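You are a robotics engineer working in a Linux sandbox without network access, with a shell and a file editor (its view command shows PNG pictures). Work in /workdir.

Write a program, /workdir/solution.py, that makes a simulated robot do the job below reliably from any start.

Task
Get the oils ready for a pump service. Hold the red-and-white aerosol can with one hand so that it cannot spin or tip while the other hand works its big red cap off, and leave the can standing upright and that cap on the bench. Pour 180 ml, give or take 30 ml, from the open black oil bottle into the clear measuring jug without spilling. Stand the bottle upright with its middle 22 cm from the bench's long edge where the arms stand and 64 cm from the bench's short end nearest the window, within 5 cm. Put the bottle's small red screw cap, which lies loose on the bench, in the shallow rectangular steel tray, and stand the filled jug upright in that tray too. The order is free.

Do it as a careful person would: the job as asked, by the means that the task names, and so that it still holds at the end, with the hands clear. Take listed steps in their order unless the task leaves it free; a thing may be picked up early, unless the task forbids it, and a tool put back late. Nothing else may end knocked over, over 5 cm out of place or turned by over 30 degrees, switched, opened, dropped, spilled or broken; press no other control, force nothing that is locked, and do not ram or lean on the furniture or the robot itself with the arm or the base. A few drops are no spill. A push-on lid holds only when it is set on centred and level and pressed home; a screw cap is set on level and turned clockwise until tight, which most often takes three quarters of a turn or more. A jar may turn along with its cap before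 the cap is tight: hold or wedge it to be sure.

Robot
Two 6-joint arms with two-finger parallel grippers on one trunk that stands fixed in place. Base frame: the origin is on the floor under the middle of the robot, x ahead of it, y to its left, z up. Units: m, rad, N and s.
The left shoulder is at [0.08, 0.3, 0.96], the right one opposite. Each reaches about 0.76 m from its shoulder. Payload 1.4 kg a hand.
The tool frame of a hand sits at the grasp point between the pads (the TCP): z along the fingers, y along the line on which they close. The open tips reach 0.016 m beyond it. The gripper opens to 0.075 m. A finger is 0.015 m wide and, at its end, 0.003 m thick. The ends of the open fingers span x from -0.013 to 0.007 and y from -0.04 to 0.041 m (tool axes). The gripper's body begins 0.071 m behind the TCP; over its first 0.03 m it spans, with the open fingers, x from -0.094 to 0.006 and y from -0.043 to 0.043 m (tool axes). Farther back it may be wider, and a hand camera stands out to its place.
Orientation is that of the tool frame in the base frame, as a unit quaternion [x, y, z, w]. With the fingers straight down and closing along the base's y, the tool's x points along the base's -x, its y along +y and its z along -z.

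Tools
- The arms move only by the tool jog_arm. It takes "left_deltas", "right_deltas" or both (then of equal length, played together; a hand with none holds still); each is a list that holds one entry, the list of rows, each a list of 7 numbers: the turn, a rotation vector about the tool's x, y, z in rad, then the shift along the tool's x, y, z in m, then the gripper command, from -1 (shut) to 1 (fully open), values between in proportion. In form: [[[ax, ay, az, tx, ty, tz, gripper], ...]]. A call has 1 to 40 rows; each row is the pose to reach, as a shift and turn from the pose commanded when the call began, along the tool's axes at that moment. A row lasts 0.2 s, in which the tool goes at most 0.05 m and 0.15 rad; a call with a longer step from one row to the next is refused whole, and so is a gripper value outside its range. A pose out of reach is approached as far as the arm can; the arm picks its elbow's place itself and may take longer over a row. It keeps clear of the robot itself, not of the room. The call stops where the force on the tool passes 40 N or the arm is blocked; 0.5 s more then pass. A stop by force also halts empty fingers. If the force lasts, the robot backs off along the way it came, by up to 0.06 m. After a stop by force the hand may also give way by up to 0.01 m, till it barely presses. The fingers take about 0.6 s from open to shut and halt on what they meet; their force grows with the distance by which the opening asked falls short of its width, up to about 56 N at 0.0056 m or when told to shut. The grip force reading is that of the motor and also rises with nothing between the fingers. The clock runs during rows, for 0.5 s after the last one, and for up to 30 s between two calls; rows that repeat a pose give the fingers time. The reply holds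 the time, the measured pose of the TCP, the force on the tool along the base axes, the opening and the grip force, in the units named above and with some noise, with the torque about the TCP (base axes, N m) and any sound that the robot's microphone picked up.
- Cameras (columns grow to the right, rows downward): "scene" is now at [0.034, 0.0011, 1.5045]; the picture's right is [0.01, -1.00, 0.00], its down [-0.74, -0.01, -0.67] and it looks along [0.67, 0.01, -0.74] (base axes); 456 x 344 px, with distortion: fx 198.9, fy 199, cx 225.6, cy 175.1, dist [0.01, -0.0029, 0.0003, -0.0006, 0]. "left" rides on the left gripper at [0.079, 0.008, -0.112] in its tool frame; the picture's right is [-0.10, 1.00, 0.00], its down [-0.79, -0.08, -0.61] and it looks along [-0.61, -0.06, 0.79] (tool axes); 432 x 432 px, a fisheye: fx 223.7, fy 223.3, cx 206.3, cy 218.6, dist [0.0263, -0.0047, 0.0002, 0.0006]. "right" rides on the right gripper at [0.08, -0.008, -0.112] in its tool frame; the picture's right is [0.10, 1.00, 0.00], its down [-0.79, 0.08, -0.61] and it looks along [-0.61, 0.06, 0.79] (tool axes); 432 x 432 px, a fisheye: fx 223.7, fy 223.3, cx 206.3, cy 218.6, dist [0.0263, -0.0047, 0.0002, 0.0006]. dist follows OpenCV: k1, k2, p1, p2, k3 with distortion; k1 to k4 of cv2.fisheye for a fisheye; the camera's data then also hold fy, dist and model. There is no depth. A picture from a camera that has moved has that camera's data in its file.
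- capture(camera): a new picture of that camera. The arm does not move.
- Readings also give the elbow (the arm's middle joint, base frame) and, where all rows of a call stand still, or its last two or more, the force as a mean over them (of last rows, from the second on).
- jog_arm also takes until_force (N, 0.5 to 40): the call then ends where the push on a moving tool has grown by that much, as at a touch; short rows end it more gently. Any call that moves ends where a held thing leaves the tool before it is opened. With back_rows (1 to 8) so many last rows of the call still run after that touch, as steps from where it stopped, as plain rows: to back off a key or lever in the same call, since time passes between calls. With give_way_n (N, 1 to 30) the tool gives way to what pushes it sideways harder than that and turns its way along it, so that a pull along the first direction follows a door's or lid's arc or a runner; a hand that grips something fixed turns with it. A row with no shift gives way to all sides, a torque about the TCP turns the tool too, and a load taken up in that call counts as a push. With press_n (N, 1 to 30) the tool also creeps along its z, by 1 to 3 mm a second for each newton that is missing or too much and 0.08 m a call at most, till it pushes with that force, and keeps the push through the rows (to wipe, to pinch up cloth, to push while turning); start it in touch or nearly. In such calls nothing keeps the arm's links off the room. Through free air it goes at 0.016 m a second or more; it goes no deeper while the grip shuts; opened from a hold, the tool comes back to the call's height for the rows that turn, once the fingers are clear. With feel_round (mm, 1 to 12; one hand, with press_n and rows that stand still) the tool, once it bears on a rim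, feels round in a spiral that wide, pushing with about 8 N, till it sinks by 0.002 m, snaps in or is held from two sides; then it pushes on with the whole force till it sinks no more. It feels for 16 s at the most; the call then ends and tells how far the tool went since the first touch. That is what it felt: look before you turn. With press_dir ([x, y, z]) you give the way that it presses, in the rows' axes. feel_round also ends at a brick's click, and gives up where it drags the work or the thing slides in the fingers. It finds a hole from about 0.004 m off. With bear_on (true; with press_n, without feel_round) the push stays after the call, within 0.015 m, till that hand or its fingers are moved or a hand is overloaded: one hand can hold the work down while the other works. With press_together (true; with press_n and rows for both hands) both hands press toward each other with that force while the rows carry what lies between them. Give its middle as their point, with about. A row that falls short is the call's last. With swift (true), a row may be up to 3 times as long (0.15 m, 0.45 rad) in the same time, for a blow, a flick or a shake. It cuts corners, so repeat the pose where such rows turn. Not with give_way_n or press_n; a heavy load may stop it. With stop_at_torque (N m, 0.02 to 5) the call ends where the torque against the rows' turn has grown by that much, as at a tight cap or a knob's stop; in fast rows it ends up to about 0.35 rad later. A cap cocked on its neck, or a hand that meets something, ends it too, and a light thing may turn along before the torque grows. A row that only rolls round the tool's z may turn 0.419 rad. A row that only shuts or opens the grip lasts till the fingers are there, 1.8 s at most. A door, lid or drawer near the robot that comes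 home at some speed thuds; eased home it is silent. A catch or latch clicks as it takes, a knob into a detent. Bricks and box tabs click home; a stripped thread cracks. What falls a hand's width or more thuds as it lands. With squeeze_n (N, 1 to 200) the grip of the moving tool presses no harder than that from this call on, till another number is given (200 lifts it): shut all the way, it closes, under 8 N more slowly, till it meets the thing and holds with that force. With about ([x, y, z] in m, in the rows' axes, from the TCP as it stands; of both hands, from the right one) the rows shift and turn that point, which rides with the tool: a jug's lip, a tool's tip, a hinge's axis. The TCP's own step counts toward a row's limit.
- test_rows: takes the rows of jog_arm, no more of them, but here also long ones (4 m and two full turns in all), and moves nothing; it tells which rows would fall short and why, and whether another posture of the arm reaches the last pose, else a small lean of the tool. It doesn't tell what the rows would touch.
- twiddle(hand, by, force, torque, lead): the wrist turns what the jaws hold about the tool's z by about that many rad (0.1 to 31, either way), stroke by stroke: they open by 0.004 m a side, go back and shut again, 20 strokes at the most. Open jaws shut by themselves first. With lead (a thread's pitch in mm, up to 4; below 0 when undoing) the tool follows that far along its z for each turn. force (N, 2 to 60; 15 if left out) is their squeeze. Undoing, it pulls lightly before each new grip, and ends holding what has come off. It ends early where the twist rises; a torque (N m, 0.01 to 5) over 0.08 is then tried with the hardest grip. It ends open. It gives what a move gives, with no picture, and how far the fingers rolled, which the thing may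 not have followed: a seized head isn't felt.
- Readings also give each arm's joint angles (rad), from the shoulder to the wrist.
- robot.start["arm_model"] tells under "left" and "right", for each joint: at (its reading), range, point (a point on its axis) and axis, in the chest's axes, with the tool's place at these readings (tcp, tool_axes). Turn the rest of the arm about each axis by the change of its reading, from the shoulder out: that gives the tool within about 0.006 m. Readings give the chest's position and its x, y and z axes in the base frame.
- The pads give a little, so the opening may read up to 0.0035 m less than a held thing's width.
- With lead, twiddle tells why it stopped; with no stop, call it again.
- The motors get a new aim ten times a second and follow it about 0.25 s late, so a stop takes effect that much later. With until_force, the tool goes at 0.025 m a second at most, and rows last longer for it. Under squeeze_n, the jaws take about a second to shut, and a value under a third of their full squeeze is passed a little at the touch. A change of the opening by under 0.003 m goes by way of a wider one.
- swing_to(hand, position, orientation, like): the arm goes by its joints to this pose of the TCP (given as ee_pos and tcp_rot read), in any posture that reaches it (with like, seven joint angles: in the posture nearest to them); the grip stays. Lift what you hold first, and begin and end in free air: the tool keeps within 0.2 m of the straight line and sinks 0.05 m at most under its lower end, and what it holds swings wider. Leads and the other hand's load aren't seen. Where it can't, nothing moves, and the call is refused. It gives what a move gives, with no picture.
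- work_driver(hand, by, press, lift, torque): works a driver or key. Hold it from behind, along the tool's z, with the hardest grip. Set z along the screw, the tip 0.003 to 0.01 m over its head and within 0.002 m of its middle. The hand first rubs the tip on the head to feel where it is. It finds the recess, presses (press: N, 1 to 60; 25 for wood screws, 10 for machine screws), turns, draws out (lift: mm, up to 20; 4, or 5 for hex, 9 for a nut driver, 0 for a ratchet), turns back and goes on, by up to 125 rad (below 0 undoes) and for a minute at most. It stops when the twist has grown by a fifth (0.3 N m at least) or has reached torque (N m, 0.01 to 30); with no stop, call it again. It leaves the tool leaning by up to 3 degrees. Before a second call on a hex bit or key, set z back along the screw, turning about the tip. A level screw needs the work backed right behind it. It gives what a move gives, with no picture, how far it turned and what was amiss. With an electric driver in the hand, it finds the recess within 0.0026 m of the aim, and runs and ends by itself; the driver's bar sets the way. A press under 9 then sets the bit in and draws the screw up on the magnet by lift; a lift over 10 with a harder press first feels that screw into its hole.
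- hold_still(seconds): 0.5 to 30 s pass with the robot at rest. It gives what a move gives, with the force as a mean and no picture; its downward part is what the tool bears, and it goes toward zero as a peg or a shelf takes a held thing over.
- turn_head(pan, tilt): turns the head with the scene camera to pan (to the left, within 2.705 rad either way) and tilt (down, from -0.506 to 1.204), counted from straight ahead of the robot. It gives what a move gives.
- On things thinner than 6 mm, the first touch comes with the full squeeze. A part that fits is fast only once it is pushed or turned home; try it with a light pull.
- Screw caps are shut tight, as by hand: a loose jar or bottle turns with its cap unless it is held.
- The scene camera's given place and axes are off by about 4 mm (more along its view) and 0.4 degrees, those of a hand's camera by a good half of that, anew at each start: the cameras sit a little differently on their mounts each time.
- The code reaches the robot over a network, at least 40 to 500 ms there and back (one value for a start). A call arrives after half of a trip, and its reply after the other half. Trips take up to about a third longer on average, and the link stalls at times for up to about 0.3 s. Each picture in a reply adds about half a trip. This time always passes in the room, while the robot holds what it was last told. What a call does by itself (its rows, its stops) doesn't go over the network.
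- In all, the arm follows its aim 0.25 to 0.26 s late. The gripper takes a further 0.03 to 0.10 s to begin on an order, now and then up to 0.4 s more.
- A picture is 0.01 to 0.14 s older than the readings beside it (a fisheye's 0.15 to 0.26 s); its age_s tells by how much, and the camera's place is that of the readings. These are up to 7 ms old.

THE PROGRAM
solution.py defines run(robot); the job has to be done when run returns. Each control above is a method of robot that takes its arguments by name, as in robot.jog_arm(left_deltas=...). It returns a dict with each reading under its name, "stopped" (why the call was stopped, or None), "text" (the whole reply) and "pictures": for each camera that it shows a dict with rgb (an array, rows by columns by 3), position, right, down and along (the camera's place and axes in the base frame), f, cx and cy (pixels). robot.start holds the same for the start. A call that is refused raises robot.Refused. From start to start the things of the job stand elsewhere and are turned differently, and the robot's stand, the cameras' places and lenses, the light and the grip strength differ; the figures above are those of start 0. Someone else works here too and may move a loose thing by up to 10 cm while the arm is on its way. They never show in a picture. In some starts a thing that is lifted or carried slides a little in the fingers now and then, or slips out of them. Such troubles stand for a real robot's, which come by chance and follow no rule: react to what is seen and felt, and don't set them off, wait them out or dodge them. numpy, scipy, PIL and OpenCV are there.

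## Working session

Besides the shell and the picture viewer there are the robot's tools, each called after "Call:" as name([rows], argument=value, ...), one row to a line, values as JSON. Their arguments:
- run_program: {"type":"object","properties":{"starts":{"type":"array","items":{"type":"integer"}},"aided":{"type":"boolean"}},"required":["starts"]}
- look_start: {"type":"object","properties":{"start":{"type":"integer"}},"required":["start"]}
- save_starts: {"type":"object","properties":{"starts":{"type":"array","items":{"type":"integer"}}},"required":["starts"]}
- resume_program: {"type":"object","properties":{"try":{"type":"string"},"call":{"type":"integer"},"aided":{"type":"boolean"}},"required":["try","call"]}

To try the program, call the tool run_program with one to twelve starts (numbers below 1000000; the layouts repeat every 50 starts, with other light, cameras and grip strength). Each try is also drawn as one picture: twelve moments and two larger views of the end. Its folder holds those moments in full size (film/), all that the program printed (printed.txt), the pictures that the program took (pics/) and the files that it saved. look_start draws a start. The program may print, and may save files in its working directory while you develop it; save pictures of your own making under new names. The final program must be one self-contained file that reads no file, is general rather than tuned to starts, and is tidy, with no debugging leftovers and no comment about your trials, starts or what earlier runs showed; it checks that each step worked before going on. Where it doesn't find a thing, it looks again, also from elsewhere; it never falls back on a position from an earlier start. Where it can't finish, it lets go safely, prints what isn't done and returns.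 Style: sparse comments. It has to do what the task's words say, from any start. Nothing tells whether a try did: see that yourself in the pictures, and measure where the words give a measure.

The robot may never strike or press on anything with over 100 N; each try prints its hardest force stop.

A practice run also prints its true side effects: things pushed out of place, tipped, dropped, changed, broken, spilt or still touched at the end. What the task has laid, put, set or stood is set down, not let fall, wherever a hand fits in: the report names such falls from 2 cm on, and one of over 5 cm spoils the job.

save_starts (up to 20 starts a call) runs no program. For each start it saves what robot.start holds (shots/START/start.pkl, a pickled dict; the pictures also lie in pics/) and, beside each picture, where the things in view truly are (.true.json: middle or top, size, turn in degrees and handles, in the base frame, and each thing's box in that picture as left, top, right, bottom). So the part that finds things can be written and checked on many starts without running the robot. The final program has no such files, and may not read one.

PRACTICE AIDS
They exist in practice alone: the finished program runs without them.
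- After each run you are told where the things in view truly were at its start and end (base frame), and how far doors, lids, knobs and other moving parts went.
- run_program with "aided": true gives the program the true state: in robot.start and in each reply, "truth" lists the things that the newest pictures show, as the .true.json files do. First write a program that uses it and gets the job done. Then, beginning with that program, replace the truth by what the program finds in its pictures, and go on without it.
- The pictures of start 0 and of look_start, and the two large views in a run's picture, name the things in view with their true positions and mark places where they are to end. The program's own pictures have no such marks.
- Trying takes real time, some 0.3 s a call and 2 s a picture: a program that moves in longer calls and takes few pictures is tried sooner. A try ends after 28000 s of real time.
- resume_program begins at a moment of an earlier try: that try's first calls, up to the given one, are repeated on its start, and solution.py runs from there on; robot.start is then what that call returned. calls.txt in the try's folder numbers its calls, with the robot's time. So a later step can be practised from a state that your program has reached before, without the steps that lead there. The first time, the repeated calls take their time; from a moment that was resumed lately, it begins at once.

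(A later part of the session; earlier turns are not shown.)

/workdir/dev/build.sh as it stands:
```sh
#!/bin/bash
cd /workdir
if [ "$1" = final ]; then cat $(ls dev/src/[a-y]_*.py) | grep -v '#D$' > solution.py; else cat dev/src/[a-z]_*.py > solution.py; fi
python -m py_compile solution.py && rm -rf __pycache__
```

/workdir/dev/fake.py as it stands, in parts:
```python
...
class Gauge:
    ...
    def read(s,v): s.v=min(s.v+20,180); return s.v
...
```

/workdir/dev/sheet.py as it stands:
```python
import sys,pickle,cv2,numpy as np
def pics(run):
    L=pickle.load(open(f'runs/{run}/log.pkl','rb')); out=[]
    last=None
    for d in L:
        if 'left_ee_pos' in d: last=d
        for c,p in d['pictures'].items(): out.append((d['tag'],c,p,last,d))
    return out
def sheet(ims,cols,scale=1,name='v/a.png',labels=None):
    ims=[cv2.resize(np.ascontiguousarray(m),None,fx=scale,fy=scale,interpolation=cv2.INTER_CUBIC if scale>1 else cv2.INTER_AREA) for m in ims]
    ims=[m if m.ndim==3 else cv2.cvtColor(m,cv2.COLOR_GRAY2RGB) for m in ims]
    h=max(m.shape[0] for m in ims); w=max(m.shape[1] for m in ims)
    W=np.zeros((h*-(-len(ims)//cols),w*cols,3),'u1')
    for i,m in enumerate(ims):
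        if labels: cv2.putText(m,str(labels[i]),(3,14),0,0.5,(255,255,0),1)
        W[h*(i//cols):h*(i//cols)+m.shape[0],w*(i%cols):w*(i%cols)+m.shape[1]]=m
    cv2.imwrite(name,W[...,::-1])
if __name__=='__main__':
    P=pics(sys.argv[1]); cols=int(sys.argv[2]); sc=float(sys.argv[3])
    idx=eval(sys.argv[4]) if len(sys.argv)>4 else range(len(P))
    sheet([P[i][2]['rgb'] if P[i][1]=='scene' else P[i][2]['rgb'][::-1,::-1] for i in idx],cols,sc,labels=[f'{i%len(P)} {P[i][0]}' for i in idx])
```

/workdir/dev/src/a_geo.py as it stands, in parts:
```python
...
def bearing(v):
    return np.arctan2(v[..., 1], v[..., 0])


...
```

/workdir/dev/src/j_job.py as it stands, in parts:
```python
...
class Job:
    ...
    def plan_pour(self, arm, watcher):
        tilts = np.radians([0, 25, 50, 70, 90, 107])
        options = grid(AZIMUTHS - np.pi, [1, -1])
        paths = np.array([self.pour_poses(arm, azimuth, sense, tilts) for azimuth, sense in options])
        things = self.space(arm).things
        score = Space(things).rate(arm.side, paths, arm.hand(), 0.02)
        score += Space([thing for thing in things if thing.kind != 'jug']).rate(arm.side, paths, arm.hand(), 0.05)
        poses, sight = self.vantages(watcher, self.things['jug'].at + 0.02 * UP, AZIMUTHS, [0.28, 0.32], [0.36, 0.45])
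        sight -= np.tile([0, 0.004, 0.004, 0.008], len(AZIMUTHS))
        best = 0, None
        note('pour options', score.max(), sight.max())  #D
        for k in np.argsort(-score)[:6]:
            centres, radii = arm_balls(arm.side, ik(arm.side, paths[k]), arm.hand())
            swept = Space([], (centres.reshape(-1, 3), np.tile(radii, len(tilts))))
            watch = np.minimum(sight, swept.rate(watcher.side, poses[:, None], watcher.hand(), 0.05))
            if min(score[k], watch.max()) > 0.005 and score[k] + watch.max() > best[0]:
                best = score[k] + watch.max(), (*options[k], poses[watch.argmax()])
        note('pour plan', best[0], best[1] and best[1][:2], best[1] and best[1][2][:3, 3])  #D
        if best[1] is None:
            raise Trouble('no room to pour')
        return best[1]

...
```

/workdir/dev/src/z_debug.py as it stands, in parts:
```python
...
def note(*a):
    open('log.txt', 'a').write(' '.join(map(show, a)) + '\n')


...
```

```bash
cd /workdir; python - <<'E'
s=open('dev/src/j_job.py').read()
s=s.replace("""        best = 0, None
        note('pour options', score.max(), sight.max())  #D
        for k in np.argsort(-score)[:6]:
""","""        good = np.argsort(-sight)[:40]
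        poses, sight, best = poses[good], sight[good], (0, None)
        for k in np.argsort(-score):
            if score[k] + sight[0] <= best[0]:
                break
""")
s=s.replace("note('pour plan', best[0], best[1] and best[1][:2], best[1] and best[1][2][:3, 3])","note('pour plan', best[0], best[1] and best[1][:2], best[1] and best[1][2][:3, 3], best[1] and bearing(best[1][2][:3, 2]))")
open('dev/src/j_job.py','w').write(s)
E
dev/build.sh; python dev/fake.py "range(20)" a > /tmp/f1 2>&1 & python dev/fake.py "range(20,40)" b >/tmp/f2 2>&1; wait; cat /tmp/f1 /tmp/f2
```

```text
0 3s 343 gcan:34 m0.0:27 pcan:40 pbig:28 gbot:24 gbot:24 ppla:99 pbot:40 gsma:40 psma:16 gjug:40 pjug:16 
1 4s 380 gcan:33 m0.0:32 pcan:38 pbig:18 gbot:11 gbot:40 pbot:33 gbot:33 ppla:95 pbot:40 gsma:22 psma:17 gjug:40 pjug:16 
2 3s 345 gcan:34 m0.0:32 pcan:40 pbig:16 gbot:16 gbot:16 ppla:98 pbot:28 gsma:36 psma:17 gjug:40 pjug:17 
3 4s 386 gcan:34 m0.0:30 pcan:40 pbig:13 gbot:11 gbot:19 pbot:9 gbot:17 ppla:90 pbot:16 gsma:15 psma:17 gjug:40 pjug:17 
4 2s 272 gcan:34 m0.0:30 pcan:40 pbig:22 gbot:15 gbot:15 ppla:104 pbot:-7 gsma:8 TROUBLE no room to take the small cap stow_cap/stow/pick
5 4s 371 gcan:34 m0.0:31 pcan:40 pbig:16 gbot:11 gbot:32 pbot:22 gbot:24 ppla:110 pbot:14 gsma:10 psma:16 gjug:40 pjug:17 
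6 4s 384 gcan:31 m0.0:30 pcan:37 pbig:19 gbot:11 gbot:40 pbot:40 gbot:37 ppla:103 pbot:40 gsma:20 psma:16 gjug:40 pjug:17 
7 4s 361 gcan:31 m0.0:32 pcan:36 pbig:22 gbot:11 gbot:40 pbot:35 gbot:33 ppla:85 pbot:40 gsma:25 psma:17 gjug:40 pjug:16 
8 4s 392 gcan:31 m0.0:31 pcan:37 pbig:9 gbot:11 gbot:40 pbot:37 gbot:35 ppla:96 pbot:31 gsma:8 psma:16 gjug:40 pjug:17 
9 3s 347 gcan:34 m0.0:19 pcan:40 pbig:40 gbot:35 gbot:35 ppla:104 pbot:40 gsma:40 psma:16 gjug:40 pjug:17 
10 5s 390 gcan:34 m0.0:31 pcan:40 pbig:28 gbot:11 gbot:40 pbot:31 gbot:32 ppla:94 pbot:2 gsma:40 psma:17 gjug:40 pjug:17 
11 5s 351 gcan:34 m0.0:31 pcan:40 pbig:33 gbot:30 gbot:30 ppla:110 pbot:40 gsma:40 psma:16 gjug:40 pjug:16 
12 4s 383 gcan:24 m0.0:25 pcan:39 pbig:12 gbot:11 gbot:40 pbot:32 gbot:34 ppla:103 pbot:36 gsma:40 psma:17 gjug:40 pjug:17 
13 5s 361 gcan:34 m0.0:19 pcan:40 pbig:12 gbot:24 gbot:24 ppla:83 pbot:40 gsma:40 psma:16 gjug:40 pjug:16 
14 4s 358 gcan:28 m0.0:32 pcan:34 pbig:24 gbot:11 gbot:40 pbot:40 gbot:37 ppla:113 pbot:40 gsma:16 psma:16 gjug:40 pjug:17 
15 3s 366 gcan:29 m0.0:32 pcan:35 pbig:28 gbot:11 gbot:40 pbot:33 gbot:37 ppla:105 pbot:35 gsma:40 psma:16 gjug:40 pjug:16 
16 4s 348 gcan:32 m0.0:23 pcan:38 pbig:29 gbot:23 gbot:23 ppla:99 pbot:37 gsma:25 psma:17 gjug:40 pjug:17 
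17 3s 352 gcan:28 m0.0:32 pcan:34 pbig:30 gbot:31 gbot:31 ppla:91 pbot:33 gsma:40 psma:16 gjug:40 pjug:16 
18 4s 381 gcan:27 m0.0:31 pcan:32 pbig:32 gbot:11 gbot:40 pbot:34 gbot:35 ppla:108 pbot:40 gsma:40 psma:17 gjug:40 pjug:17 
19 3s 334 gcan:34 m0.0:31 pcan:37 pbig:26 gbot:33 gbot:33 ppla:105 pbot:23 gsma:40 psma:16 gjug:40 pjug:16 
20 3s 361 gcan:34 m0.0:29 pcan:39 pbig:4 gbot:33 gbot:33 ppla:105 pbot:40 gsma:30 psma:16 gjug:40 pjug:17 
21 3s 277 gcan:32 m0.0:32 pcan:35 pbig:8 gbot:11 gbot:40 pbot:38 gbot:33 ppla:83 pbot:40 gsma:8 TROUBLE no room to take the small cap stow_cap/stow/pick
22 3s 347 gcan:29 m0.0:31 pcan:35 pbig:10 gbot:37 gbot:37 ppla:109 pbot:40 gsma:36 psma:16 gjug:40 pjug:17 
23 3s 368 gcan:34 m0.0:30 pcan:40 pbig:31 gbot:11 gbot:40 pbot:37 gbot:35 ppla:108 pbot:8 gsma:40 psma:16 gjug:40 pjug:16 
24 3s 291 gcan:33 m0.0:28 pcan:39 pbig:17 gbot:37 gbot:37 ppla:118 pbot:40 gsma:8 TROUBLE no room to take the small cap stow_cap/stow/pick
25 4s 371 gcan:30 m0.0:19 pcan:36 pbig:19 gbot:36 gbot:36 ppla:103 pbot:40 gsma:25 psma:17 gjug:40 pjug:16 
26 4s 373 gcan:34 m0.0:27 pcan:40 pbig:14 gbot:32 gbot:32 ppla:97 pbot:40 gsma:25 psma:16 gjug:40 pjug:16 
27 4s 370 gcan:34 m0.0:20 pcan:40 pbig:15 gbot:28 gbot:28 ppla:97 pbot:40 gsma:25 psma:16 gjug:40 pjug:16 
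28 4s 394 gcan:34 m0.0:31 pcan:40 pbig:23 gbot:11 gbot:40 pbot:33 gbot:37 ppla:102 pbot:29 gsma:20 psma:16 gjug:40 pjug:16 
29 3s 305 gcan:34 m0.0:28 pcan:40 pbig:1 gbot:11 gbot:40 pbot:39 gbot:34 ppla:109 pbot:40 gsma:8 TROUBLE no room to take the small cap stow_cap/stow/pick
30 3s 330 gcan:27 m0.0:32 pcan:33 pbig:27 gbot:17 gbot:17 ppla:86 pbot:40 gsma:28 psma:16 gjug:40 pjug:16 
31 3s 310 gcan:34 m0.0:31 pcan:39 pbig:21 gbot:11 gbot:40 pbot:37 gbot:37 ppla:115 pbot:40 gsma:8 TROUBLE no room to take the small cap stow_cap/stow/pick
32 3s 369 gcan:34 m0.0:30 pcan:40 pbig:17 gbot:11 gbot:26 pbot:16 gbot:18 ppla:108 pbot:28 gsma:22 psma:16 gjug:40 pjug:17 
33 4s 370 gcan:34 m0.0:31 pcan:40 pbig:19 gbot:11 gbot:39 pbot:29 gbot:34 ppla:110 pbot:27 gsma:40 psma:16 gjug:40 pjug:16 
34 3s 301 gcan:34 m0.0:31 pcan:40 pbig:37 gbot:11 gbot:40 pbot:40 gbot:37 ppla:115 pbot:40 gsma:8 TROUBLE no room to take the small cap stow_cap/stow/pick
35 3s 340 gcan:30 m0.0:32 pcan:36 pbig:25 gbot:27 gbot:27 ppla:116 pbot:40 gsma:20 psma:16 gjug:40 pjug:16 
36 3s 351 gcan:34 m0.0:26 pcan:40 pbig:29 gbot:37 gbot:37 ppla:100 pbot:40 gsma:40 psma:16 gjug:29 pjug:16 
37 4s 385 gcan:34 m0.0:28 pcan:40 pbig:19 gbot:37 gbot:37 ppla:103 pbot:40 gsma:16 psma:17 gjug:40 pjug:17 
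38 4s 365 gcan:34 m0.0:28 pcan:40 pbig:21 gbot:33 gbot:33 ppla:94 pbot:40 gsma:29 psma:17 gjug:40 pjug:16 
39 3s 336 gcan:30 m0.0:31 pcan:35 pbig:19 gbot:26 gbot:26 ppla:57 pbot:40 gsma:15 psma:17 gjug:40 pjug:16 
```

Call:
run_program(starts=[0,1], aided=true)

```text
start 0: the program ran to its end; ended at 433 s after 235 calls; force stops 0; side effects: none; picture: runs/010_start0/film.png
truly, at the start (base frame, m): penetrating oil can middle [0.531, -0.37, 0.861], turned 138.0 degrees; motor oil bottle middle [0.481, -0.17, 0.891], turned 24.0 degrees; measuring jug middle [0.608, 0.08, 0.852], turned 90.0 degrees; front strip of the bench top [0.515, -0.09, 0.78], turned -90.0 degrees; lid middle [0.5, -0.03, 0.791], turned -90.0 degrees; steel parts tray middle [0.517, 0.316, 0.791], turned -131.0 degrees; steel parts tray top [0.517, 0.316, 0.782], turned -131.0 degrees; lid middle [0.531, -0.37, 0.933], turned 138.0 degrees; short T-spanner middle [0.744, 0.46, 0.786], turned 18.0 degrees; clutch rotor middle [0.625, 0.625, 0.84], turned to -0.0 degrees (shut 0.0, open 360.0); 24 mm spanner middle [0.68, -0.422, 0.787], turned -88.0 degrees; stripped engine middle [0.651, 0.647, 0.844], turned -90.0 degrees; primer bulb middle [0.595, 0.688, 0.873], slid to -0.0 (shut 0.0, open 0.006)
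truly, at the end (base frame, m): penetrating oil can middle [0.534, -0.372, 0.861], turned 133.0 degrees; motor oil bottle middle [0.614, -0.185, 0.891], turned 0.0 degrees; measuring jug middle [0.499, 0.297, 0.854], turned 145.0 degrees; front strip of the bench top [0.515, -0.09, 0.78], turned -90.0 degrees; lid middle [0.569, 0.342, 0.792], turned -42.0 degrees; steel parts tray middle [0.517, 0.316, 0.791], turned -131.0 degrees; steel parts tray top [0.517, 0.316, 0.782], turned -131.0 degrees
truly, parts that move: clutch rotor turns from 0 (shut) to 360 (open) degrees: -0 at the start, -0 to -0 on the way, -0 at the end; primer bulb slides from 0 (shut) to 6 (open) mm: -0 at the start, -0 to -0 on the way, -0 at the end; clutch rotor turns from 0 (shut) to 360 (open) degrees: -0 at the start, -0 to -0 on the way, -0 at the end; clutch drum turns from 0 (shut) to 360 (open) degrees: 0 at the start, 0 to 0 on the way, 0 at the end; clutch rotor turns from 0 (shut) to 360 (open) degrees: 0 at the start, 0 to 0 on the way, 0 at the end

start 1: the program ran to its end; ended at 480 s after 262 calls; force stops 0; side effects: oil bottle/cap on the floor; picture: runs/010_start1/film.png
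truly, at the start (base frame, m): penetrating oil can middle [0.42, -0.121, 0.861], turned 93.0 degrees; motor oil bottle middle [0.639, -0.086, 0.891], turned -80.0 degrees; measuring jug middle [0.465, 0.159, 0.852], turned 0.0 degrees; front strip of the bench top [0.465, -0.04, 0.78], turned -90.0 degrees; lid middle [0.45, 0.02, 0.791], turned -90.0 degrees; steel parts tray middle [0.479, 0.344, 0.791], turned 69.0 degrees; steel parts tray top [0.479, 0.344, 0.782], turned 69.0 degrees; lid middle [0.42, -0.121, 0.933], turned 93.0 degrees; 24 mm spanner middle [0.63, -0.372, 0.787], turned -88.0 degrees; short T-spanner middle [0.694, 0.51, 0.786], turned 18.0 degrees; loose clutch middle [0.796, 0.321, 0.785], turned -90.0 degrees; clutch rotor middle [0.575, 0.675, 0.84], turned to -0.0 degrees (shut 0.0, open 360.0); stripped engine middle [0.601, 0.697, 0.844], turned -90.0 degrees
truly, at the end (base frame, m): penetrating oil can middle [0.439, -0.113, 0.861], turned 111.0 degrees; motor oil bottle middle [0.575, -0.129, 0.891], turned -105.0 degrees; measuring jug middle [0.465, 0.159, 0.852], turned 0.0 degrees; front strip of the bench top [0.465, -0.04, 0.78], turned -90.0 degrees; lid middle [-0.056, 0.195, 0.127], turned 168.0 degrees; steel parts tray middle [0.479, 0.344, 0.791], turned 69.0 degrees; steel parts tray top [0.479, 0.344, 0.782], turned 69.0 degrees; lid middle [0.644, 0.276, 0.803], turned -91.0 degrees; short T-spanner middle [0.694, 0.51, 0.786], turned 18.0 degrees; stripped engine middle [0.601, 0.697, 0.844], turned -90.0 degrees; loose clutch middle [0.796, 0.321, 0.785], turned -90.0 degrees; clutch drum middle [0.843, 0.464, 0.825], turned to 0.0 degrees (shut 0.0, open 360.0); clutch rotor middle [0.811, 0.635, 0.846],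 turned to 0.0 degrees (shut 0.0, open 360.0); 10 mm spanner middle [0.879, 0.333, 0.783], turned -92.0 degrees
truly, parts that move: clutch rotor turns from 0 (shut) to 360 (open) degrees: -0 at the start, -0 to -0 on the way, 0 at the end; primer bulb slides from 0 (shut) to 6 (open) mm: -0 at the start, -0 to -0 on the way, -0 at the end; clutch drum turns from 0 (shut) to 360 (open) degrees: 0 at the start, 0 to 0 on the way, 0 at the end; clutch rotor turns from 0 (shut) to 360 (open) degrees: -0 at the start, -0 to -0 on the way, -0 at the end; choke lever turns from 0 (shut) to 60 (open) degrees: 0 at the start, 0 to 0 on the way, 0 at the end; clutch rotor turns from 0 (shut) to 360 (open) degrees: 0 at the start, 0 to 0 on the way, 0 at the end
```

View /workdir/runs/010_start0/film.png

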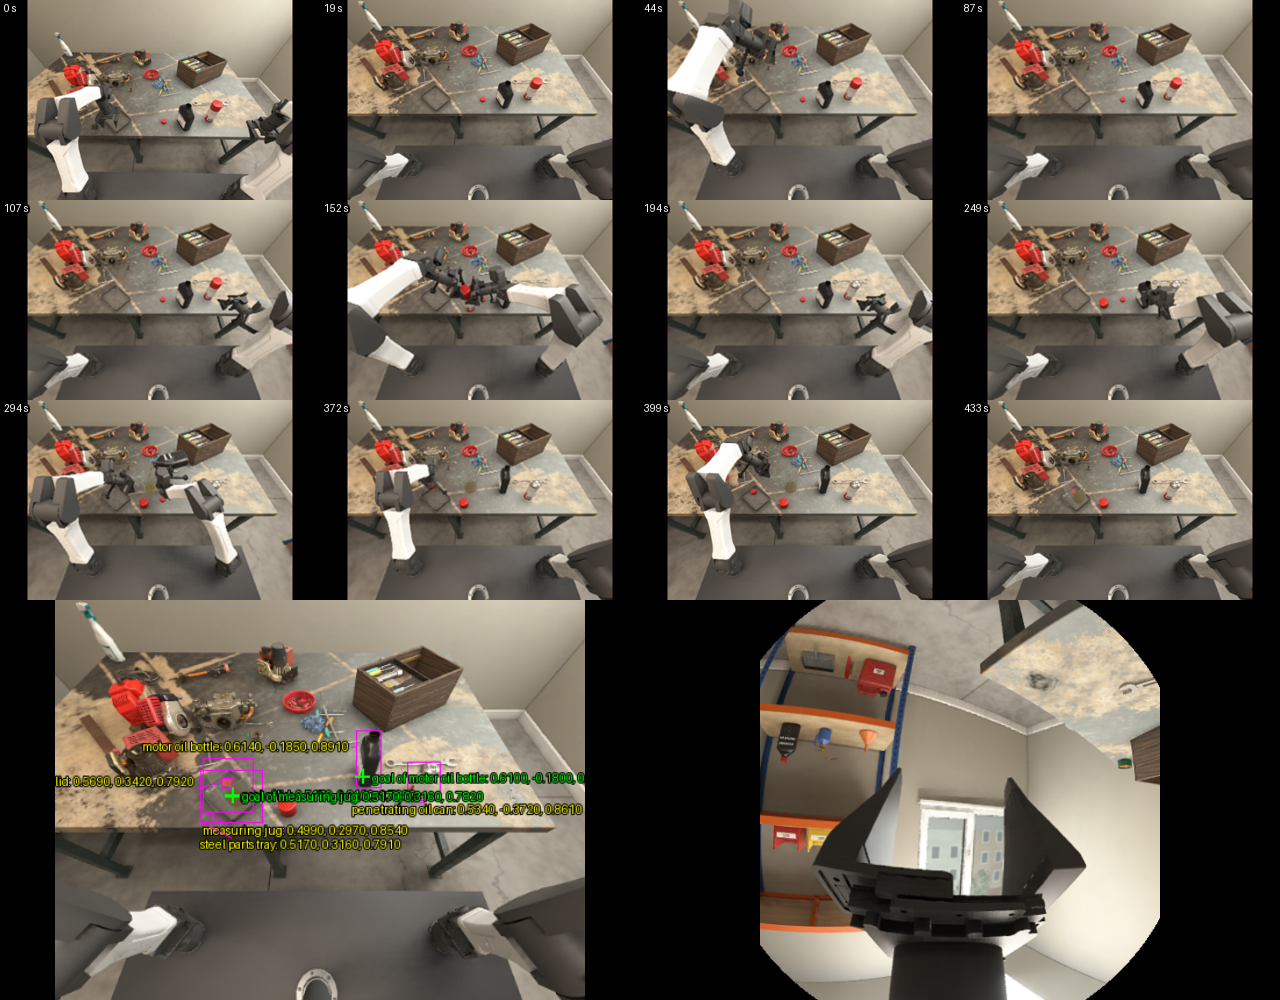

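```bash
cd /workdir; cat runs/010_start0/time_s; grep -v "^   " runs/010_start0/log.txt | grep -v "calibrate$\|review$\|confirm [a-z ]*$" | cut -c1-150 | grep -v "left pour" | head -120; tail -30 runs/010_start1/log.txt | cut -c1-200
```

```text
view 0 scene right end
view 1 scene survey
view 2 scene survey
view 3 scene survey
register left [3.1 2.9 2.5 -1.0 3.2 1.8]
register left [-1.3 1.3 -0.1 0.2 0.3 0.0]
register left [-0.2 -2.1 0.6 -0.0 0.6 -0.3]
register left [-1.8 -1.4 1.3 0.2 0.1 0.6]
register right [-5.2 -1.8 -2.0 1.1 -0.9 -1.0]
register right [-2.3 5.9 1.3 -0.0 0.6 0.3]
register right [-3.7 -3.0 -1.1 0.0 0.0 0.6]
register right [-1.8 0.9 0.9 -0.1 0.2 -0.4]
== uncap
grip can 0.0344 (right 9)
register right [1.1 -1.6 -0.1 0.1 -0.1 -0.1]
view 16 right lifted (can [3.9 -2.1 -0.6] tilt 2)
meet 0.02685 [380.0 40.0 870.0] 0.15
view 17 left spot cap (can [-0.2 1.7 -2.8] tilt 9)
cap seen [1.3 3.4 -3.3]
view 18 left spot cap (can [-0.2 1.7 -2.7] tilt 9)
cap seen [0.0 0.0 0.0]
view 19 left at cap (can [-0.3 1.7 -2.7] tilt 9)
view 20 left pulled (big cap [0.7 -2.0 1.3] tilt 8) (open can [-1.5 1.8 -2.3] tilt 10)
place can 0.04 [531.0 -370.0 780.0]
view 21 right review (big cap [14.6 -6.6 -3.5] tilt 1) (open can [2.6 -3.5 0.4] tilt 2)
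view 22 scene review (big cap [14.6 -6.6 -3.5] tilt 1) (open can [2.6 -3.5 0.4] tilt 2)
view 23 right down (big cap [13.6 -6.7 -3.8] tilt 1) (open can [3.3 -2.3 0.4] tilt 1)
view 24 right released (big cap [13.8 -6.8 -3.6] tilt 1)
place big cap 0.02779 [450.0 110.0 780.0]
view 25 left review (big cap [7.7 -1.7 3.5] tilt 1)
view 26 scene review (big cap [7.7 -1.7 3.5] tilt 1)
view 27 left down (big cap [8.0 -2.9 4.0] tilt 1)
view 28 left released
view 29 scene after
== fill_jug
grip bottle 0.02415 (right 3)
grip bottle 0.02415 (right 3)
register right [0.5 -0.0 0.8 -0.1 -0.2 -0.1]
view 34 right lifted (bottle [1.3 -2.7 -0.8] tilt 1)
pour plan 0.09943 (0.2618 1) [509.3 196.7 903.1] -0.9163
view 35 left review (bottle [1.3 -2.6 -1.1] tilt 1)
register left [1.3 -0.8 3.9 0.1 -0.1 0.2]
view 36 scene review (bottle [2.2 -4.5 -0.9] tilt 1)
view 37 left confirm jug (bottle [3.0 -7.2 -2.3] tilt 1)
view 38 left empty (bottle [3.4 -4.1 -2.0] tilt 76)
pour 283.4 78 0 0
pour 284.5 80 0 0
pour 285.5 82 0 0
pour 286.6 84 0 0
pour 287.7 86 0 0
pour 288.8 88 0 0
pour 289.8 90 0 0
pour 290.9 92 0 0
gauge -0.006 -0.004
pour 291.9 94 0 0
gauge -0.005 0.004
pour 293 96 50.17 45.61
gauge -0.005 0.0095
pour 293.9 96 90.36 44.66
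gauge -0.005 0.012
pour 294.7 96 108.9 23.12
gauge -0.0045 0.0145
pour 295.6 96 127.5 20.71
gauge -0.0045 0.0165
pour 296.4 96 142.5 18.77
gauge -0.0045 0.019
pour 297.3 96 161.4 21
view 54 left full (bottle [1.7 -4.3 -2.7] tilt 1)
gauge -0.003 0.019
poured 161.4
place bottle 0.04 [610.0 -180.0 780.0]
view 55 right review (bottle [2.1 -6.2 -1.1] tilt 1)
view 56 scene review (bottle [2.1 -6.2 -1.1] tilt 1)
view 57 right down (bottle [2.6 -6.0 0.9] tilt 1)
view 58 right released
view 59 scene after
== stow_cap
grip small cap 0.04 (left 6)
register left [2.1 3.4 1.0 0.4 -0.3 -0.2]
view 64 left lifted (small cap [1.4 -9.3 -1.4] tilt 1)
place small cap 0.01569 [553.7 358.3 782.0]
view 65 left review (small cap [13.9 -15.7 1.5] tilt 1)
view 66 scene review (small cap [13.9 -15.7 1.5] tilt 1)
view 67 left down (small cap [15.2 -15.9 1.8] tilt 1)
view 68 left released
view 69 scene after
== stow_jug
grip jug 0.03966 (left 56)
register failed
view 74 left lifted (jug [2.3 -5.8 -0.9] tilt 1)
place jug 0.01653 [501.9 298.6 782.0]
view 75 left review (jug [6.7 -11.2 0.5] tilt 0)
view 76 scene review (jug [6.7 -11.2 0.5] tilt 0)
view 77 left down (jug [8.4 -10.4 2.1] tilt 0)
view 78 left released
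view 79 scene after
cpu 27.13
Traceback (most recent call last):
  File "solution.py", line 1218, in run
    plain_run(robot)
    ~~~~~~~~~^^^^^^^
  File "solution.py", line 1170, in run
    Job(robot).work()
    ~~~~~~~~~~~~~~~^^
  File "solution.py", line 1162, in work
    step(0.008)
    ~~~~^^^^^^^
  File "solution.py", line 1069, in stow_cap
    self.stow('small cap', small_cap_grips(), lambda: self.tray_places(0.056, [-0.02, 0, 0.02]), need)
    ~~~~~~~~~^^^^^^^^^^^^^^^^^^^^^^^^^^^^^^^^^^^^^^^^^^^^^^^^^^^^^^^^^^^^^^^^^^^^^^^^^^^^^^^^^^^^^^^^^
  File "solution.py", line 1065, in stow
    self.place(arm, name, places)
    ~~~~~~~~~~^^^^^^^^^^^^^^^^^^^
  File "solution.py", line 834, in place
    self.travel(arm, moved(tool, 0.04 * UP))
    ~~~~~~~~~~~^^^^^^^^^^^^^^^^^^^^^^^^^^^^^
  File "solution.py", line 696, in travel
    arm.follow(self.space(arm).route(arm.side, arm.aim, goal, arm.hand(), arm.held is not None, margin))
    ~~~~~~~~~~^^^^^^^^^^^^^^^^^^^^^^^^^^^^^^^^^^^^^^^^^^^^^^^^^^^^^^^^^^^^^^^^^^^^^^^^^^^^^^^^^^^^^^^^^^
  File "solution.py", line 650, in follow
    self.play(np.concatenate(path))
    ~~~~~~~~~^^^^^^^^^^^^^^^^^^^^^^
  File "solution.py", line 641, in play
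    raise Trouble(f"the {side} arm was stopped: {self.job.now['stopped']}")
<run_path>.Trouble: the left arm was stopped: stopped in row 12 (left hand): the held thing left the tool; the commanded pose is now the measured one

cpu 30.97cat: runs/010_start0/time_s: No such file or directory
```

```bash
cd /workdir; sed -n '/== stow_cap/,/== stow_jug/p' runs/010_start0/log.txt | cut -c1-170; echo; sed -n '/== stow_cap/,/Trace/p' runs/010_start1/log.txt | cut -c1-330
```

```text
== stow_cap
grip small cap 0.04 (left 6)
   l travel.follow 340.4 [483.4 362.5 1042.3] e [-61.0 -413.2 -132.2 3.2 4.9 -24.2] F (-3.2 1.2 -0.7) w 0.0648  
   l travel.follow 345.6 [421.8 -48.3 912.8] e [0.6 -2.4 -2.7 0.4 -0.1 -0.1] F (-1.3 1.8 0) w 0.0648  
view 60 left review
register left [2.1 3.4 1.0 0.4 -0.3 -0.2]
view 61 scene review
   l travel.follow 349.2 [478.8 -37.1 876.2] e [1.9 1.9 -6.2 0.8 0.1 0.2] F (-4.4 5.9 0.2) w 0.0648  
   l settle.wait 350.2 [479.7 -34.8 868.2] e [1.0 -0.4 1.8 -0.1 -0.0 -0.1] F (-2.7 2.3 0.5) w 0.0648  
   l settle.wait 351.2 [481.5 -35.1 868.6] e [-0.8 -0.1 1.4 -0.1 -0.0 -0.1] F (-5.3 5.6 -0.7) w 0.0648  
   l settle.wait 352.1 [481.6 -35.6 870.4] e [-0.9 0.4 -0.4 0.1 -0.0 -0.2] F (-1.5 2.1 -0.2) w 0.0648  
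view 62 left confirm small cap
   l reach.slide 353.8 [491.4 -33.0 836.9] e [-2.7 -0.1 -5.4 0.0 0.6 -0.2] F (-1.3 0.6 2) w 0.0648  
   l settle.wait 354.8 [489.2 -32.2 830.6] e [-0.5 -0.8 0.9 -0.5 0.2 0.1] F (0.9 -0.3 1.8) w 0.0648  
view 63 left confirm small cap
   l reach.slide 356.4 [495.0 -31.2 797.9] e [0.1 -0.1 2.1 -0.5 0.1 0.1] F (-2.8 0.7 1.8) w 0.0648  
   l jaws.wait 358.2 [495.6 -31.3 797.8] e [-0.4 -0.0 2.2 -0.3 0.2 0.0] F (-2.4 0.8 2.6) w 0.0382  
   l close.slide 359.9 [494.0 -28.4 799.6] e [1.7 -2.8 8.2 -1.0 -0.5 -0.0] F (-4.3 2.8 -2.2) w 0.0382  
   l close.slide 361.1 [490.9 -25.2 805.7] e [4.8 -6.0 22.1 -2.2 -1.5 -0.0] F (0.2 0.4 -2.7) w 0.0382  
   l settle.wait 362.1 [498.3 -33.3 832.7] e [-2.6 2.1 -4.9 0.6 0.5 0.1] F (2.7 -2.9 -0.2) w 0.0382  
   l settle.wait 363.1 [497.2 -32.8 831.2] e [-1.6 1.6 -3.4 0.4 0.4 0.2] F (1.6 -2 -0.9) w 0.0382  
view 64 left lifted (small cap [1.4 -9.3 -1.4] tilt 1)
place small cap 0.01569 [553.7 358.3 782.0]
   l travel.follow 372 [555.0 353.3 855.0] e [-3.5 1.1 -15.2 0.2 1.6 -0.2] F (-1.1 -2.2 1.9) w 0.0382  
   l settle.wait 372.9 [551.8 353.8 839.2] e [-0.3 0.5 0.6 -0.1 0.4 0.1] F (-0.1 -1.1 1.4) w 0.0382  
view 65 left review (small cap [13.9 -15.7 1.5] tilt 1)
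view 66 scene review (small cap [13.9 -15.7 1.5] tilt 1)
   l place.slide 374.5 [550.2 353.9 812.0] e [1.3 0.5 -0.2 0.1 0.5 0.0] F (-0.6 -0.3 1.6) w 0.0382  
   l set_down.slide 375.9 [551.4 354.0 797.8] e [0.1 0.3 -1.1 0.1 0.5 0.0] F (-1.2 -0.6 3.1) w 0.0382  
   l set_down.wait 377 [551.4 354.0 797.9] e [0.1 0.3 -1.2 -0.0 0.5 0.1] F (0 -0.8 1.8) w 0.0382  
view 67 left down (small cap [15.2 -15.9 1.8] tilt 1)
   l jaws.wait 378.7 [551.5 354.2 797.9] e [-0.1 0.1 -1.1 -0.1 0.4 0.5] F (0 -0.5 1.2) w 0.065  
view 68 left released
   l withdraw.slide 380.8 [539.1 343.6 851.5] e [4.9 -2.2 15.3 0.3 -1.8 0.3] F (-6.6 2 -1.3) w 0.065  
   l travel.follow 388.8 [208.9 589.3 1121.3] e [-2.3 -1.2 -1.4 -0.3 0.2 -0.2] F (1.8 1.2 1.8) w 0.065  
view 69 scene after
== stow_jug

== stow_cap
grip small cap 0.0215 (left 1)
   l travel.follow 447 [446.8 282.7 1026.3] e [-77.1 -262.7 -116.2 2.4 4.0 -23.8] F (-6.2 1.8 -5.3) w 0.065  
   l travel.follow 451.9 [370.5 19.5 915.4] e [-0.8 0.5 -5.3 0.7 0.4 -0.1] F (1.2 0.6 2) w 0.065  
view 83 left review
register failed
view 84 scene review
   l travel.follow 455.9 [427.8 20.4 872.9] e [2.2 -0.4 -2.9 0.1 0.1 -0.0] F (-3.9 2.8 -0.3) w 0.065  
   l settle.wait 457 [429.2 19.7 869.6] e [0.8 0.3 0.4 0.1 0.1 -0.0] F (-4.9 3.4 0.8) w 0.065  
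view 85 left confirm small cap
   l reach.slide 459 [441.3 17.9 835.5] e [-3.0 2.1 -4.0 0.6 0.8 -0.1] F (-0.3 0.1 1.2) w 0.065  
   l settle.wait 460.1 [438.8 19.9 829.8] e [-0.6 0.1 1.7 -0.2 -0.0 0.0] F (-2.5 0.5 1.2) w 0.065  
   l settle.wait 461.2 [438.0 20.0 829.7] e [0.3 -0.0 1.8 -0.2 -0.2 0.1] F (-1.7 0.3 0.6) w 0.065  
   l settle.wait 462.3 [437.8 20.2 829.8] e [0.4 -0.2 1.7 -0.2 -0.3 0.1] F (1 -1.5 1.2) w 0.065  
view 86 left confirm small cap
   l reach.slide 464.4 [444.6 19.4 803.7] e [0.4 0.6 -3.7 0.1 -0.0 -0.0] F (-3.5 2.3 2.7) w 0.065  
   l settle.wait 465.5 [445.3 19.8 800.2] e [-0.3 0.2 -0.2 0.3 -0.0 -0.0] F (-1 -0.3 1.1) w 0.065  
   l jaws.wait 467.2 [445.3 19.8 799.9] e [-0.3 0.2 0.1 0.3 -0.0 -0.1] F (-2.7 1.3 1) w 0.0344  
   l close.slide 469.1 [444.1 21.3 800.5] e [1.2 -1.3 9.4 -0.1 -0.5 -0.0] F (-2.8 0.7 -0.2) w 0.0344  
   l close.slide 470.4 [440.8 23.8 812.5] e [4.5 -3.8 17.3 -1.1 -1.7 -0.1] F (-0.8 0.3 -2.3) w 0.0344  
   l settle.wait 471.5 [445.7 19.9 831.8] e [-0.4 0.1 -2.0 0.1 0.1 -0.0] F (0.4 -1.3 -2) w 0.0344  
view 87 left lifted (small cap [-1.4 5.2 0.0] tilt 1)
place small cap 0.01667 [499.1 396.3 782.0]
   l travel.follow 477.4 [474.5 213.8 1006.2] e [22.8 178.2 -164.3 -0.0 0.9 32.6] F (5.2 -2.5 1.6) w 0.034  
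   l travel.follow 480.3 [496.6 384.9 1010.1] e [0.6 7.1 -168.2 -0.0 1.2 2.1] F (4.3 -0.1 2) w 0 stopped in row 12 (left hand): the held thing left the tool; the commanded pose is now the measured one thud
clock: 480.3
left_ee_pos: [0.5088, 0.3886, 1.024]
left_tcp_rot: [-0.5, 0.813, 0.144, 0.263]
left_force: [4.3, -0.1, 2.0]
left_wrist_torque: [0.04, 0.01, 0.0]
left_grip_width: 0.0
left_grasp_force: 45.9
left_joint angles: [-0.091, 0.506, 0.0, 1.051, 1.206, 2.058, 0.916]
left_elbow: [0.2059, 0.3104, 1.1911]
right_ee_pos: [0.2163, -0.6001, 1.1341]
right_tcp_rot: [0.471, 0.766, -0.228, 0.373]
right_force: [0.0, 0.2, -0.2]
right_wrist_torque: [0.03, 0.01, 0.01]
right_grip_width: 0.0747
right_grasp_force: 0.0
right_joint angles: [-1.087, -0.283, 0.0, 1.67, 0.85, 1.58, 0.01]
right_elbow: [0.0338, -0.
Traceback (most recent call last):
```

```bash
cd /workdir; cat > dev/sh.py <<'E'
import sys,pickle,cv2,numpy as np
sys.path.insert(0,'/workdir/dev')
from sheet import sheet
def load(run): return pickle.load(open(f'/workdir/runs/{run}/log.pkl','rb'))
def views(run): return [e for e in load(run) if e['kind']=='view']
def up(e,im=None):
    im=e['picture']['rgb'] if im is None else im
    return im if e['camera']=='scene' else im[::-1,::-1]
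if __name__=='__main__':
    V=views(sys.argv[1]); idx=eval(sys.argv[4]) if len(sys.argv)>4 else range(len(V))
    sheet([up(V[i]) for i in idx],int(sys.argv[2]),float(sys.argv[3]),labels=[f"{i%len(V)} {V[i]['tag']}" for i in idx])
E
python dev/sh.py 010_start0 4 1 "[60,62,63,64,65,67,68,70,72,73,74,77]"
```

```text
(no output)
```

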